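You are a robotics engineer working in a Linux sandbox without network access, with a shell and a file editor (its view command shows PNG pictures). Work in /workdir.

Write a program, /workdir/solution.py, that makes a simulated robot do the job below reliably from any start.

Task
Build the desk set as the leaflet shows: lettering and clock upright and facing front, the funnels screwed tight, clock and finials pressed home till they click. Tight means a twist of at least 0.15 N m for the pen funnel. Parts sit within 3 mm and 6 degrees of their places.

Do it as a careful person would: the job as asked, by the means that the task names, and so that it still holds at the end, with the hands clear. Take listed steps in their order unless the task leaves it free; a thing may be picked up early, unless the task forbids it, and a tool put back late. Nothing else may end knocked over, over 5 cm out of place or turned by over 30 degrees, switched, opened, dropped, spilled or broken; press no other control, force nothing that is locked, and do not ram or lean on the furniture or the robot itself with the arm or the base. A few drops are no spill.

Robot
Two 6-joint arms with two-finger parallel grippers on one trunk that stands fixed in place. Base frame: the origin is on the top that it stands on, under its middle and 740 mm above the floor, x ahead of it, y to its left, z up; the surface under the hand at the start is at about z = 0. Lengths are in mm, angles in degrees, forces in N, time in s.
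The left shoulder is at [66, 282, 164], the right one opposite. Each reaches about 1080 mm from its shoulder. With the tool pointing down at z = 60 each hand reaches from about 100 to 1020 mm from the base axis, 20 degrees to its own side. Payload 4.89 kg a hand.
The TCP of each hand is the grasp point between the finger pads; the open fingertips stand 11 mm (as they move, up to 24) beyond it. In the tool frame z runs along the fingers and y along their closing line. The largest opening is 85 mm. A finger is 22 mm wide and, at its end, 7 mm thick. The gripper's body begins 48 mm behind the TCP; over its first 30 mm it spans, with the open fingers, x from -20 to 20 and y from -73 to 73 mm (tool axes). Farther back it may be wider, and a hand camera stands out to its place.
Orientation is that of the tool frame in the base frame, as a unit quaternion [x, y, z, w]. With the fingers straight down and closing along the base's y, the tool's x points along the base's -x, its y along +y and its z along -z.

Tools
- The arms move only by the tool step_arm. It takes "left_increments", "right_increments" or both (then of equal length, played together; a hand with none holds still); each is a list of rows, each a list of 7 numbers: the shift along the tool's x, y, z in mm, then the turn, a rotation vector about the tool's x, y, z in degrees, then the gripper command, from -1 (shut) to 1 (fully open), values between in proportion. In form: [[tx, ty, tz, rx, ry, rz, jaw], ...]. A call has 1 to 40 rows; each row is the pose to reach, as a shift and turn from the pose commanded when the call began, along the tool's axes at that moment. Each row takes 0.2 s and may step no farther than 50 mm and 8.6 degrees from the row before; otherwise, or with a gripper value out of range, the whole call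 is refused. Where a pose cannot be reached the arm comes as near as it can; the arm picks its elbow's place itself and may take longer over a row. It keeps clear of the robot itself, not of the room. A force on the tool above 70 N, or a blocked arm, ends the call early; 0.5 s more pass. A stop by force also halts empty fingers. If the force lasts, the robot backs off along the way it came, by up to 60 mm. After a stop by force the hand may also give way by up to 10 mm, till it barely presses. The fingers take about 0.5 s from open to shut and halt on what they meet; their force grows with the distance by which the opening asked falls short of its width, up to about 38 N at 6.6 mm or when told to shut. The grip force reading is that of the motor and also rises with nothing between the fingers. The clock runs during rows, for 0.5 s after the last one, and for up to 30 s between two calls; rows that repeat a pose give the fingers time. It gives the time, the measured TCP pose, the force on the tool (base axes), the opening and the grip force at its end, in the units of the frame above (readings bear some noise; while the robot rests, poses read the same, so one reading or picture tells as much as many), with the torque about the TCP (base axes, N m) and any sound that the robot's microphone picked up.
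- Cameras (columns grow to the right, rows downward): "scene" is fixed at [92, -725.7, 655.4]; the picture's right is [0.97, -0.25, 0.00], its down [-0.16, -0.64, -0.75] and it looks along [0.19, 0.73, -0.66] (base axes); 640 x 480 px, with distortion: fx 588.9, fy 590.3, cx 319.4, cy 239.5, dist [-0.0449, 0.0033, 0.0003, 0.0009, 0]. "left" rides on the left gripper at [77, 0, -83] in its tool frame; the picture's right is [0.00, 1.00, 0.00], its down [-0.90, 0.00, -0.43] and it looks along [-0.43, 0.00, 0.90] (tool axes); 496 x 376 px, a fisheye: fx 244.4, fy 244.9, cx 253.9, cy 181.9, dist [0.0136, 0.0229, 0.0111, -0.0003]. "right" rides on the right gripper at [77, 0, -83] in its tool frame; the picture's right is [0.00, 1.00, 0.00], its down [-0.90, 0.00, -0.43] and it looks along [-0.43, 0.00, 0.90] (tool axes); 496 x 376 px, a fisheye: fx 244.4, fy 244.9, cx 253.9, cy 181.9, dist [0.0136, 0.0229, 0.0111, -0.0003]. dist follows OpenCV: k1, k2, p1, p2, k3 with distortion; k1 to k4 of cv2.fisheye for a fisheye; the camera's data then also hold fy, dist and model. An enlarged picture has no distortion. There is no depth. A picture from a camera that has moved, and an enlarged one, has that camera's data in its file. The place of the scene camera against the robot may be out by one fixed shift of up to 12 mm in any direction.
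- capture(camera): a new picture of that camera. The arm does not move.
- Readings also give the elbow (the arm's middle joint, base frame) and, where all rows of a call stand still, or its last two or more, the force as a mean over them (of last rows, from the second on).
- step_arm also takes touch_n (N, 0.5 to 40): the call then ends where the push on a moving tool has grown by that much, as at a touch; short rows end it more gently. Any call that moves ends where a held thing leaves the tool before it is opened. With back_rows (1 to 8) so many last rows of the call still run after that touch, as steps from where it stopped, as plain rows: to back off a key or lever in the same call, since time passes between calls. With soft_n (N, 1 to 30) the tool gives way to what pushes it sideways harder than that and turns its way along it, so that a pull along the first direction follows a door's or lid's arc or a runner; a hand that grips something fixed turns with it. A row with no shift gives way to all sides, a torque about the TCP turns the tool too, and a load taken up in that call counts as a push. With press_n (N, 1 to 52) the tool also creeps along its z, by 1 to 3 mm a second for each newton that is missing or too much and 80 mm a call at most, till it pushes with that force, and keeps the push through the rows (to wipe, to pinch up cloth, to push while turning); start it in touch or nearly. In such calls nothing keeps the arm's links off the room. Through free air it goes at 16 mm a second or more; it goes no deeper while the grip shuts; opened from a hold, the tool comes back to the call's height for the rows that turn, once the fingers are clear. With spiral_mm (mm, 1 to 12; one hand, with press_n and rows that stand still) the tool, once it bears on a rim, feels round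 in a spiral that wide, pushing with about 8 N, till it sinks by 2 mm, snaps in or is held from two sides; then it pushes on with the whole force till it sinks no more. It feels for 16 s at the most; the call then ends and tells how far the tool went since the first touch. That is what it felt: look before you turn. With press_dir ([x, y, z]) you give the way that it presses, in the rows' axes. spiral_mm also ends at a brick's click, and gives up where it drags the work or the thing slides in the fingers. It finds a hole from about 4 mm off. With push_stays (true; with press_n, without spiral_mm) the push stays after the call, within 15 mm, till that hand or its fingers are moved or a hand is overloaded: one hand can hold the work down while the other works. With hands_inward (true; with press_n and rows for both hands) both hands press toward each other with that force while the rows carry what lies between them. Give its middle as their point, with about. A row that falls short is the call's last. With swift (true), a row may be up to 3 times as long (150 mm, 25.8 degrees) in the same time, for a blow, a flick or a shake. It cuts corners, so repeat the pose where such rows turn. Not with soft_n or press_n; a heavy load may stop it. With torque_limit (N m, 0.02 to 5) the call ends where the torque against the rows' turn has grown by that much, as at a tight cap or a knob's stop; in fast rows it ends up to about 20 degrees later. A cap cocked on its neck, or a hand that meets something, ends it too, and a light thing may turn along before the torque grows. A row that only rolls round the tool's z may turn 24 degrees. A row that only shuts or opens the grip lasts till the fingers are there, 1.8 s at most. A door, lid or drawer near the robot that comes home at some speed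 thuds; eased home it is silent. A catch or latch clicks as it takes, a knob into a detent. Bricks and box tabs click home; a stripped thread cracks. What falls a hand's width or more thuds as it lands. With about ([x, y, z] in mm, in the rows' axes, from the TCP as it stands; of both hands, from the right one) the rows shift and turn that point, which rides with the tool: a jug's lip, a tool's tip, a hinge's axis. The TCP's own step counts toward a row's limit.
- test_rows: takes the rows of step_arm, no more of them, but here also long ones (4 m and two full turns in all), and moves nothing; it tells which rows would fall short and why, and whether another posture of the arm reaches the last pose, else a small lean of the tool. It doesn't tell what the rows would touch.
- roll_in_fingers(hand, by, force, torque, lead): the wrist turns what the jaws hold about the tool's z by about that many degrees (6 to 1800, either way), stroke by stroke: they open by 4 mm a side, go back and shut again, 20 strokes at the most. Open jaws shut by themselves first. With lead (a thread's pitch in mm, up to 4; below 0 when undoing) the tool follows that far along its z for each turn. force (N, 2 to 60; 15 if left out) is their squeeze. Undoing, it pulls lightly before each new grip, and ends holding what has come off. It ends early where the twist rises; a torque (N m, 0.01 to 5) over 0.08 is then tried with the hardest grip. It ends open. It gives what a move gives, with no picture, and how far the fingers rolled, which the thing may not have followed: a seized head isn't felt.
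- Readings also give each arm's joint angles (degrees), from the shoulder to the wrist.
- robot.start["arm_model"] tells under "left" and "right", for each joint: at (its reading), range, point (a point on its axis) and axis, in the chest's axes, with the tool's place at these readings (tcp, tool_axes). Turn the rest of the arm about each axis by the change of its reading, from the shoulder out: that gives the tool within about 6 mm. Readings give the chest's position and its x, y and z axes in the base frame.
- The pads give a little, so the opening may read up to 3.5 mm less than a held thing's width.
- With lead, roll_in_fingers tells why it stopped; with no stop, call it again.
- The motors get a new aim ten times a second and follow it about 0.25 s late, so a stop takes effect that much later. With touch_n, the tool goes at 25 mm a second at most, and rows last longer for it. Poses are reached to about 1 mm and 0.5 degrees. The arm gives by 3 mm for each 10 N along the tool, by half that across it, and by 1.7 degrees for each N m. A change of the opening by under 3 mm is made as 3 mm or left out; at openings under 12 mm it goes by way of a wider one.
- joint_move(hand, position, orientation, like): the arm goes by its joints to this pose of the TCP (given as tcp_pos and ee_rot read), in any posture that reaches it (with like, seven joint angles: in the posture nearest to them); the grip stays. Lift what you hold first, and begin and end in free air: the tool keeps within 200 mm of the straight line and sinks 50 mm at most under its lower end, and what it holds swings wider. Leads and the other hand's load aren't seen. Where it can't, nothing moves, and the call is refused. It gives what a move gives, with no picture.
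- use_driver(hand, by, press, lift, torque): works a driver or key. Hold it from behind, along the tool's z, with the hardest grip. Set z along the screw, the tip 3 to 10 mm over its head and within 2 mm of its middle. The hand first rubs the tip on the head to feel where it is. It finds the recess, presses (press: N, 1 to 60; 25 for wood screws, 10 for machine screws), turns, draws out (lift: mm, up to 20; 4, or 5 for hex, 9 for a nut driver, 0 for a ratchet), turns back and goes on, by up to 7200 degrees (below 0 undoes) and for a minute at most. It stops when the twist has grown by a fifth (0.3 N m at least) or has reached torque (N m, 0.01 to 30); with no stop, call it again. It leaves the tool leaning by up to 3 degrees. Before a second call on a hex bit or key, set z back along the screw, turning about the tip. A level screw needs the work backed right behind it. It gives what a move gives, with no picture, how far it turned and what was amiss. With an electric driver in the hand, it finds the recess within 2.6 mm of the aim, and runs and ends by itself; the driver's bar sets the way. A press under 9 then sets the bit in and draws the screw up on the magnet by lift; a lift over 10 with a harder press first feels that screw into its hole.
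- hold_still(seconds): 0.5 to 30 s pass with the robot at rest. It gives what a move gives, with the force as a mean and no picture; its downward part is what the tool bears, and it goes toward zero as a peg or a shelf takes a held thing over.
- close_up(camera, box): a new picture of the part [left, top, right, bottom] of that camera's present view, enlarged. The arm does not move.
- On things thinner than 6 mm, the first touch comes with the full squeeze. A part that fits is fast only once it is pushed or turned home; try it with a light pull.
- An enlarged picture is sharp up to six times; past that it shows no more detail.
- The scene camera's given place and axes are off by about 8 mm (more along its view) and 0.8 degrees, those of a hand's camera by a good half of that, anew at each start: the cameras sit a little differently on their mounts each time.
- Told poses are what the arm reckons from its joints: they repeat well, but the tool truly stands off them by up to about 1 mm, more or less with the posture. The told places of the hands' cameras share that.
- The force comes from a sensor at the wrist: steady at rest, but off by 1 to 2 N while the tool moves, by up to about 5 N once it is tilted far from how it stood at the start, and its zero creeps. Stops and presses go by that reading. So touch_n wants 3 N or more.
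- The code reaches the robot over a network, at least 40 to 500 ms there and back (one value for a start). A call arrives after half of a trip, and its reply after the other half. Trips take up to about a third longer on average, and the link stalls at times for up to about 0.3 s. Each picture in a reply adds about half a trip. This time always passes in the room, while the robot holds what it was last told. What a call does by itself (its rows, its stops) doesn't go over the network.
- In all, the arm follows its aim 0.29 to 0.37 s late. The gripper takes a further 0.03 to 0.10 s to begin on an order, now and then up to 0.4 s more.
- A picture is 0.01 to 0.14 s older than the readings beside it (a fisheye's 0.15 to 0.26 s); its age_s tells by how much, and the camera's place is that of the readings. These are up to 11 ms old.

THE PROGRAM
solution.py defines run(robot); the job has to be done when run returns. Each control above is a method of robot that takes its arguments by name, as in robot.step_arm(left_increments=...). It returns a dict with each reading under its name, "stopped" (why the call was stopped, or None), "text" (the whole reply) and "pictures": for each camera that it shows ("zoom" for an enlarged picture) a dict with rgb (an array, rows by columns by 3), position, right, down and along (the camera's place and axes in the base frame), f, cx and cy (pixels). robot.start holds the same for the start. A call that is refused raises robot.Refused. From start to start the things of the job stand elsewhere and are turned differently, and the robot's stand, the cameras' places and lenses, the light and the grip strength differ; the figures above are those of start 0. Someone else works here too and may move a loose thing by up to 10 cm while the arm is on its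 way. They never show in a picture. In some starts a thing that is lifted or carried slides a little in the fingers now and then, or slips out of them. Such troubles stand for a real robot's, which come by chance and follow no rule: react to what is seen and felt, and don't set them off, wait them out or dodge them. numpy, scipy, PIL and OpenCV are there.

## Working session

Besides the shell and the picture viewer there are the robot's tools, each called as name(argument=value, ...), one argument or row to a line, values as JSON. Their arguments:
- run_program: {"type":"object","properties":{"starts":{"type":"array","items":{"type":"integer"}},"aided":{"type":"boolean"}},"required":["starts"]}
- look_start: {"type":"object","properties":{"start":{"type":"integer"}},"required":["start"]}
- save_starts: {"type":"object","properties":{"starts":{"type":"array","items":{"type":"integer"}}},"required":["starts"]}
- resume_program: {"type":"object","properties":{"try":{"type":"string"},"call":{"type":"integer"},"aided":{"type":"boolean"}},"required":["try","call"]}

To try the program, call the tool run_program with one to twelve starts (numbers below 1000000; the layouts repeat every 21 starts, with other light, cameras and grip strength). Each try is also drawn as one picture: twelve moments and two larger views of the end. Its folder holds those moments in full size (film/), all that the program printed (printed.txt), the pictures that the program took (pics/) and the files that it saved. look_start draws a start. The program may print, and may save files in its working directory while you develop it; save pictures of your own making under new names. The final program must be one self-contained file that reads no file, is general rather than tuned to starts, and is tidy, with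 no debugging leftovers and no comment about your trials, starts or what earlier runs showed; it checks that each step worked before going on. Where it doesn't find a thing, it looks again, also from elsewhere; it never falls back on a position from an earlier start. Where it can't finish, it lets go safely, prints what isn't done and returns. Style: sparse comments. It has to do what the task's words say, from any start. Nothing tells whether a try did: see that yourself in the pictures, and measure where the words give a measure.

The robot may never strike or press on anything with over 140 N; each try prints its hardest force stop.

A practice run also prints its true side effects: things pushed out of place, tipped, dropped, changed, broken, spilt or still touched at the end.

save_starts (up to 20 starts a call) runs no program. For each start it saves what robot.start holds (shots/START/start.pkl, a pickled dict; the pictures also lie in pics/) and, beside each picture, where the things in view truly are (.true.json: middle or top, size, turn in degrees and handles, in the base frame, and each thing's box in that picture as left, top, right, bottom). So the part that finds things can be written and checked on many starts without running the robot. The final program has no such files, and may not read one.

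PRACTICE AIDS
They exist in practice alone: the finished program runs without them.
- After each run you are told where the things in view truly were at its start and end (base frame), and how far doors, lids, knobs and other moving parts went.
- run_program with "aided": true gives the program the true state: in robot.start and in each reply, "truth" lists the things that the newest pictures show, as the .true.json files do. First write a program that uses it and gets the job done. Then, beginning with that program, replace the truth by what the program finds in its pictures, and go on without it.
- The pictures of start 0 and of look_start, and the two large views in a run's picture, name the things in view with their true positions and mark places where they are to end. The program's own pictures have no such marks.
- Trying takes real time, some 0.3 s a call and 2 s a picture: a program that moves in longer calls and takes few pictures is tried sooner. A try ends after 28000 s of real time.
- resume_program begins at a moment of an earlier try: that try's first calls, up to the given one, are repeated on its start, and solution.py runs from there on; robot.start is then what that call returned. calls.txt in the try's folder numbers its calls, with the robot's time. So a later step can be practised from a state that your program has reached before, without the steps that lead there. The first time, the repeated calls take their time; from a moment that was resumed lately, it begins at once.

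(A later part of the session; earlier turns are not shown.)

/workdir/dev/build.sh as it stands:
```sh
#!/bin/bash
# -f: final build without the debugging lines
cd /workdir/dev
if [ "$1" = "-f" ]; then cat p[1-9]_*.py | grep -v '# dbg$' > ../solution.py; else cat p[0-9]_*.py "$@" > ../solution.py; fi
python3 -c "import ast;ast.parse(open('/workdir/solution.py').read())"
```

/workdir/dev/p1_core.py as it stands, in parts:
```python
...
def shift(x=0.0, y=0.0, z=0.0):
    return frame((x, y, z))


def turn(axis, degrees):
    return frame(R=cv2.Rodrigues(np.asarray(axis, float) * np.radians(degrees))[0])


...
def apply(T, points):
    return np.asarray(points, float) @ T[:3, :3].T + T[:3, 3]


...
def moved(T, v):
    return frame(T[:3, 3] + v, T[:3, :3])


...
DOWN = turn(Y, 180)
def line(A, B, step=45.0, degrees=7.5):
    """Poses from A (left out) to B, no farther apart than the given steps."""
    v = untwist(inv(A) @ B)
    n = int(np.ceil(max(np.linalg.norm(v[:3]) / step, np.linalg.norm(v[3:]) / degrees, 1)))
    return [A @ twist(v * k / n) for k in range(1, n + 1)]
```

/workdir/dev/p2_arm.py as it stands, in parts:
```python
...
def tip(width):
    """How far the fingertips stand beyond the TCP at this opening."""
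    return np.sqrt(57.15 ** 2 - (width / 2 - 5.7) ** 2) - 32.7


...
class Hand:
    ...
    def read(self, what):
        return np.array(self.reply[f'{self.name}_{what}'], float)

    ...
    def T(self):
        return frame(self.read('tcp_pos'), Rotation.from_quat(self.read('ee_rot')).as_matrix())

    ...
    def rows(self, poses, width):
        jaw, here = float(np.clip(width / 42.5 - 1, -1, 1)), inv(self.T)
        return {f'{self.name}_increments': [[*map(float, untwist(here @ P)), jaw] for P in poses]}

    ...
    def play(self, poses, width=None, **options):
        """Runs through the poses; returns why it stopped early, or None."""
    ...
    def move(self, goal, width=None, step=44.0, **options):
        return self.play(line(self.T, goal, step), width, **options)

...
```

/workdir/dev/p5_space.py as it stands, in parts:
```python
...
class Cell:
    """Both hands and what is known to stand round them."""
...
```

```bash
cd /workdir && for r in 027_start0 027_start1 028_start2 028_start8 028_start14 029_start5 029_start7 029_start10 029_start11; do echo "== $r"; grep -E " dip | down |verify sign|corner -1" runs/$r/printed.txt | sed -E 's/stopped in row ([0-9]+).*tool got/STOP\1/' | cut -c1-110 | awk '/corner/{c=c" "$0;n++;next}{print "   " $0, (n?"(looks "n")":""); n=0}' | head -8; done; grep -m1 found runs/027_start0/printed.txt | cut -c1-700; cat dev/resume.sh
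```

```text
== 027_start0
    363   dip None [-41.07  -0.66  -4.06] [-0.4  0.1  0.1] [ 0.01 -0.07  0.02] (looks 4)
    369   dip None [42.02  0.13 -3.25] [-0.2 -0.5  0.7] [ 0.07 -0.05  0.02] 
    374   down None [-0.2  -0.08 -0.65 -0.14  0.31  0.07] [-0.5 -0.3  3.2] 
    377   verify sign [-0.07 -0.06  0.31  0.16  0.32  0.08] share 1.00 
    993   verify sign [-0.17  0.27  1.25  3.43  0.53  0.37] share 0.84 
== 027_start1
    477   dip None [41.35  0.22 -4.28] [-0.6  0.1  0.7] [-0.03 -0.07  0.  ] 
    484   dip None [-42.55   0.22  -3.54] [-0.1  0.2  0.1] [-0.01 -0.02  0.01] (looks 1)
    488   down STOP12 [ 0.21 -0.42 -5.89 -0.03  0.05  0.15] [ 0.1 -0.1  0.9] 
    492   verify sign [-0.09  0.01  0.1  -0.02  0.18  0.45] share 1.00 
   1120   verify sign [-0.09 -0.25 -0.41  0.71  0.29 -1.06] share 0.62 
== 028_start2
    548   dip None [41.55  0.24 -3.62] [ 0.6 -0.8  0.2] [ 0.15  0.07 -0.02] 
    558   dip None [-41.55  -0.57  -3.72] [ 0.9 -0.3  0.3] [ 0.1   0.12 -0.01] (looks 2)
    563   down None [-0.28  0.06 -1.08 -0.14  0.33  0.09] [1.  1.3 3.2] 
    566   verify sign [ 0.03  0.    0.39 -0.01 -0.14  0.08] share 1.00 cover None 
   1188   verify sign [ 0.21 -0.53 -0.37 -0.   -0.7  -0.28] share 0.69 cover -0.01 
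== 028_start8
    511   dip None [41.37 -0.1  -3.3 ] [0.9 0.2 0.3] [-0.04  0.11 -0.01] 
    522   dip None [-42.18   0.57  -3.7 ] [ 1.2 -0.4  0.1] [-0.03  0.16  0.  ] (looks 3)
    527   down None [-1.64  0.32 -0.13  0.15  0.29 -0.41] [ 0.9 -1.8  1.1] 
    530   verify sign [ 0.03  0.03  0.87 -0.05 -0.13  0.3 ] share 1.00 cover None 
   1243   verify sign [ 0.    0.32  0.81  3.19  0.04 -0.5 ] share 0.94 cover 0.29 
== 028_start14
    375   dip None [-40.91   0.22  -3.71] [-0.1 -0.1 -0.6] [ 0.02 -0.01  0.01] (looks 1)
    381   dip None [41.93  0.33 -4.1 ] [-0.1 -0.2  0.2] [ 0.01 -0.04 -0.01] 
    386   down None [-0.12  0.44 -0.17 -0.19  0.43  0.39] [ 0.2 -0.4 -0.1] 
    389   verify sign [-0.05  0.1   0.57 -0.25  0.08 -0.45] share 1.00 cover None 
   1058   verify sign [-0.29  0.08  0.2   0.    0.93  0.16] share 0.35 cover -0.01 
   1060   verify sign [ 0.27  0.63 -1.74 -0.15 -0.43 -0.13] share 0.78 cover 0.44 
== 029_start5
    416   dip None [-41.11   0.2   -3.47] [-0.6  0.   0.8] [ 0.04 -0.05  0.03] (looks 4)
    429   dip None [41.72 -0.24 -3.78] [-0.5  0.   0.7] [-0.01 -0.03  0.02] 
    434   down None [ 0.14 -0.11 -0.33  0.35 -0.01 -0.38] [-1.1 -0.1  0.5] 
    438   verify sign [-0.11 -0.41  0.11  1.06  0.38  0.87] share 1.00 cover None 
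   1197   verify sign [ 0.04 -0.69 -1.2   0.05 -0.17  0.75] share 0.70 cover -0.02 
== 029_start7
    430   dip None [-40.78   0.05  -3.36] [-0.1  0.2  0.9] [ 0.03 -0.03 -0.01] (looks 4)
    442   dip STOP11 [41.91  0.19 -0.24] [0.  0.4 1.7] [-0.07 -0.02 -0.01] 
    447   dip STOP6 [41.65  0.3  -0.12] [0.  0.1 1.4] [-0.01 -0.03 -0.02] 
    455   dip None [41.65  1.14 -3.24] [ 0.3 -0.1  0.9] [ 0.02  0.   -0.01] 
    461   down None [-0.45  0.21 -0.27 -0.35  0.96  0.29] [3.4 0.5 1.8] 
    464   verify sign [-0.1   0.84  0.18 -1.21  0.39 -1.48] share 0.69 cover None 
== 029_start10
    452   dip None [-41.42  -0.01  -3.83] [-0.4 -0.7  0.3] [0.11 0.   0.05] (looks 1)
    464   dip None [41.47 -0.3  -3.5 ] [-0.2  0.2 -0.5] [-0.05  0.01  0.01] 
    470   down None [-0.42 -0.4  -0.46  1.15  0.21 -0.53] [-0.7 -0.7  1.3] 
    473   verify sign [ 0.01 -0.99  0.06  0.26  0.19  0.62] share 0.73 cover None 
   1032   verify sign [-0.   -0.32 -0.86 -1.7   0.17 -0.74] share 0.53 cover 0.0 
== 029_start11
    425   dip None [-41.16   0.13  -3.75] [ 0.5 -0.1 -0.1] [ 0.    0.07 -0.02] (looks 2)
    434   dip None [41.99  0.09 -3.82] [-0.3  0.   0.3] [ 0.   -0.06  0.  ] 
    439   down STOP13 [-0.1   0.34 -3.91 -0.22  0.15 -0.16] [-0.5  0.9  1.8] 
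    442   verify sign [-0.09 -0.1   0.65  0.31  0.41  0.19] share 1.00 cover None 
   1389   verify sign [-0.15  0.08  0.06 -0.42  0.5   0.23] share 0.33 cover -0.03 
   1391   verify sign [ 0.03  0.55 -1.53  0.21 -0.21 -0.1 ] share 0.75 cover 0.41 
  89 found [('base', 215, 12, 20), ('rack', 361, 225, 18), ('sign', 361, 225, 41), ('pillar', 283, 240, 51), ('pillar', 292, 185, 51), ('pen', 431, 261, 81), ('pen', 441, 209, 81), ('board', 218, -192, 6), ("neighbour's work", 304, -476, 18), ('leaflet', 525, -261, 42), ('clock case', 414, -100, 10), ('rosette', 288, -327, 4), ('rosette', 449, -265, 4), ('finial', 167, -249, 24), ('finial', 143, -197, 24), ('clock', 382, 78, 9), ('funnel', 293, -188, 42)] missing []
#!/bin/bash
# resume.sh RUN CALL [experiment file]: builds solution.py with that checkpoint's state
cd /workdir; dev/build.sh $3 $4
python3 - "$1" "$2" <<'PY'
import sys,pickle,glob,base64,zlib
D=pickle.load(open(glob.glob(f'/workdir/runs/{sys.argv[1]}*')[0]+'/x.pkl','rb'))
k=[k for k in D if k.startswith(f'ckpt {sys.argv[2]} ')][-1]
open('/workdir/solution.py','a').write(f"\nimport zlib  # dbg\nRESUME = pickle.loads(zlib.decompress(base64.b64decode({base64.b64encode(zlib.compress(pickle.dumps(D[k])))!r})))  # dbg\n")
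print(k)
PY
```

```bash
cd /workdir
cat > dev/x9.py <<'E'
def run(robot):
    cell = Cell(robot); hand = cell.hands[0]
    hand.move(shift(500, 110, 120) @ DOWN, 45)
    for tilt in (0, 30, 45, -45, 57):
        R = turn(Y, tilt) @ DOWN
        corner = apply(R, (-11 * np.sign(tilt), 0, tip(45)))
        low = min(apply(R, (s * 11, 0, tip(45)))[2] for s in (1, -1))
        goal = moved(R, np.array([500, 110, -low]))
        hand.move(moved(goal, 30 * Z)); hand.move(moved(goal, 3 * Z), step=6)
        f0 = hand.read('force')[2]
        out = []
        for n in (4, 10):
            hand.play([hand.T] * 14, press_n=float(n + max(f0, -3)), press_dir=(-Z @ hand.T[:3, :3]).tolist())
            out.append((round(min(apply(hand.T, (s * 11, 0, tip(hand.width)))[2] for s in (1, -1)), 2), round(hand.read('force')[2] - f0, 1)))
        print('tilt', tilt, 'sharp corner height/force', out, hand.width)
        hand.move(moved(goal, 60 * Z))
    hand.move(shift(300, 300, 200) @ DOWN)
    poses = line(hand.T, shift(170, 330, 30) @ DOWN, 60)
    r = robot.test_rows(**hand.rows(poses, 45)); print({k: v for k, v in r.items() if k != 'pictures'})
    r = robot.test_rows(**hand.rows(poses[:1], 45)); print({k: v for k, v in r.items() if k != 'pictures'})
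    hand.move(poses[-1]); print(hand.reply['text'][:700])
E
dev/build.sh x9.py
```

```text
(no output)
```

run_program(
  starts=[0],
)

```text
start 0: the program ran to its end; ended at 71 s after 31 calls; force stops 0; side effects: none; picture: runs/030_start0/film.png
truly, at the start (base frame, mm): marble base middle [215.0, 11.0, 20.0], turned 1.0 degrees; brass rosette middle [448.0, -266.0, 5.0], turned -15.0 degrees; desk pen middle [431.0, 262.0, 81.0], turned -81.0 degrees; slotted pillar middle [283.0, 240.0, 51.0], turned -81.0 degrees; brass rosette middle [289.0, -327.0, 5.0], turned 51.0 degrees; desk pen middle [441.0, 208.0, 81.0], turned -81.0 degrees; slotted pillar middle [291.0, 185.0, 51.0], turned -171.0 degrees; engraved sign middle [361.0, 224.0, 41.0], turned -81.0 degrees; clock case middle [413.0, -100.0, 11.0], turned 152.0 degrees; pen funnel middle [252.0, -132.0, 23.0], turned 67.0 degrees; ball finial middle [143.0, -198.0, 25.0], turned -65.0 degrees; pen funnel middle [293.0, -189.0, 42.0], turned -65.0 degrees; ball finial middle [167.0, -248.0, 25.0], turned -65.0 degrees; clock insert middle [382.0, 77.0, 9.0], turned 121.0 degrees; desk set leaflet middle [599.0, -136.0, 133.0], turned -90.0 degrees; desk set rack middle [361.0, 224.0, 18.0], turned -81.0 degrees
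truly, at the end (base frame, mm): marble base middle [215.0, 11.0, 20.0], turned 1.0 degrees; brass rosette middle [448.0, -266.0, 5.0], turned -15.0 degrees; desk pen middle [387.0, 306.0, 81.0], turned -67.0 degrees; slotted pillar middle [247.0, 242.0, 51.0], turned -64.0 degrees; brass rosette middle [289.0, -327.0, 5.0], turned 51.0 degrees; desk pen middle [410.0, 250.0, 81.0], turned -49.0 degrees; slotted pillar middle [271.0, 191.0, 51.0], turned -155.0 degrees; engraved sign middle [326.0, 247.0, 41.0], turned -65.0 degrees; clock case middle [413.0, -100.0, 11.0], turned 152.0 degrees; pen funnel middle [252.0, -132.0, 23.0], turned 67.0 degrees; ball finial middle [143.0, -198.0, 25.0], turned -65.0 degrees; pen funnel middle [293.0, -189.0, 42.0], turned -65.0 degrees; ball finial middle [167.0, -248.0, 25.0], turned -65.0 degrees; clock insert middle [382.0, 77.0, 9.0], turned 121.0 degrees; desk set rack middle [326.0, 249.0, 18.0], turned -65.0 degrees; desk set leaflet middle [614.0, -143.0, 133.0], turned -94.0 degrees
he left wrist leant on something, up to 63 N 
  59     reply hardest press of base, trunk or arm so far 53 N
  62     reply the left wrist leant on something, up to 11 N 
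  62     reply stops so far 2
  62     reply hardest press of base, trunk or arm so far 53 N
  66     reply stops so far 2
  66     reply hardest press of base, trunk or arm so far 53 N
  66     reply the left wrist leant on something, up to 18 N 
tilt 57 sharp corner height/force [(np.float64(26.04), np.float64(-0.1)), (np.float64(8.11), np.float64(1.8))] 45.2
  67     reply the left wrist leant on something, up to 67 N 
  67     reply stops so far 3
  67     reply hardest press of base, trunk or arm so far 67 N
  69     reply stops so far 3
  69     reply hardest press of base, trunk or arm so far 67 N
{'stopped': None, 'text': "left hand would fall short: row 2, 3, 4 (row 2: the arm would meet the robot's body; short by 11.0 mm and 0.0 degrees; no clear posture reaches the last pose from here; it does with the tool turned by [21.0, -21.0, 0.0] degrees about the base axes)", 'left hand would fall short': "row 2, 3, 4 (row 2: the arm would meet the robot's body; short by 11.0 mm and 0.0 degrees; no clear posture reaches the last pose from here; it does with the tool turned by [21.0, -21.0, 0.0] degrees about the base axes)"}
{'stopped': None, 'text': 'every row is in reach', 'every row is in reach': ''}
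  71     reply left hand out of reach, approached as far as the arm can row 3 (row 3: the arm would meet the robot's body; short by 32.0 mm and 0.0 degrees)
  71     reply stops so far 3
  71     reply hardest press of base, trunk or arm so far 67 N
  71     balk left [-9.0, -49.0, 150.3, 101.0, 90.1, -8.9] [14.6, 6.6, 96.8, 103.4, 90.0, 14.6] 45.2 85.3 gap 414.6 (np.int64(8), np.int64(8)) trunk 60.0
t: 70.7
left_tcp_pos: [241.6, 313.5, 123.7]
left_ee_rot: [-0.001, 1.0, 0.0, -0.002]
left_force: [0.2, -1.1, 1.5]
left_wrist_torque: [0.19, 0.02, 0.0]
left_gripper_width: 45.2
left_grasp_force: 0.1
left_joint angles: [-9.0, -49.0, 0.0, 150.3, 101.0, 90.1, -8.9]
left_elbow: [-255.9, 362.9, 443.0]
left hand out of reach, approached as far as the arm can: row 3 (row 3: the arm would meet the robot's body; short by 32.0 mm and 0.0 degrees)
right_tcp_pos: [538.8, -156.6, 253.4]
right_ee_rot: [0.0, 1.0, 0.0, 0.0]
right_force: [-0.2, 0.0, 0.3]
right_wrist_torque: [0.0, -0.02, -0.01]
right_gripper_width: 85.3
right_grasp_force: 0.1
right_joint angles: [14.6, 6.6, 0.0, 96.8, 103.4, 90.0, 14.6]
right_e
```

```bash
cd /workdir && grep -E "^tilt" runs/030_start0/printed.txt; grep -v -E "^tilt" runs/030_start0/printed.txt | head -8 | cut -c1-150; grep ckpt runs/029_start12/printed.txt | head -8; grep ckpt runs/029_start4/printed.txt | head -14 | tr '\n' ';'
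```

```text
tilt 0 sharp corner height/force [(np.float64(-0.59), np.float64(5.1)), (np.float64(-0.65), np.float64(10.1))] 45.5
tilt 30 sharp corner height/force [(np.float64(-0.52), np.float64(3.0)), (np.float64(-0.52), np.float64(9.3))] 45.5
tilt 45 sharp corner height/force [(np.float64(-0.64), np.float64(2.0)), (np.float64(-0.74), np.float64(8.9))] 45.2
tilt -45 sharp corner height/force [(np.float64(-0.61), np.float64(5.2)), (np.float64(-0.63), np.float64(9.9))] 45.5
tilt 57 sharp corner height/force [(np.float64(26.04), np.float64(-0.1)), (np.float64(8.11), np.float64(1.8))] 45.2
  48     reply the left forearm leant on something, up to 53 N 
  48     reply hardest press of base, trunk or arm so far 53 N
  52     reply hardest press of base, trunk or arm so far 53 N
  52     reply the left forearm leant on something, up to 48 N 
  53     reply hardest press of base, trunk or arm so far 53 N
  57     reply hardest press of base, trunk or arm so far 53 N
  58     reply the left wrist leant on something, up to 45 N 
  58     reply stops so far 1
  88 ckpt 58 clock case
 120 ckpt 68 held clock case
 137 ckpt 75 clock case
 161 ckpt 88 held clock case
 174 ckpt 98 clock
 204 ckpt 109 held clock
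 212 ckpt 115 clock
 247 ckpt 129 held clock
  88 ckpt 58 clock case; 119 ckpt 68 held clock case; 131 ckpt 72 clock case; 160 ckpt 102 clock case; 192 ckpt 113 held clock case; 220 ckpt 126 clock; 252 ckpt 138 held clock; 294 ckpt 160 pillar; 322 ckpt 173 held pillar; 336 ckpt 183 pillar; 353 ckpt 194 held pillar; 379 ckpt 207 sign; 397 ckpt 217 held sign; 438 ckpt 251 sign;
```

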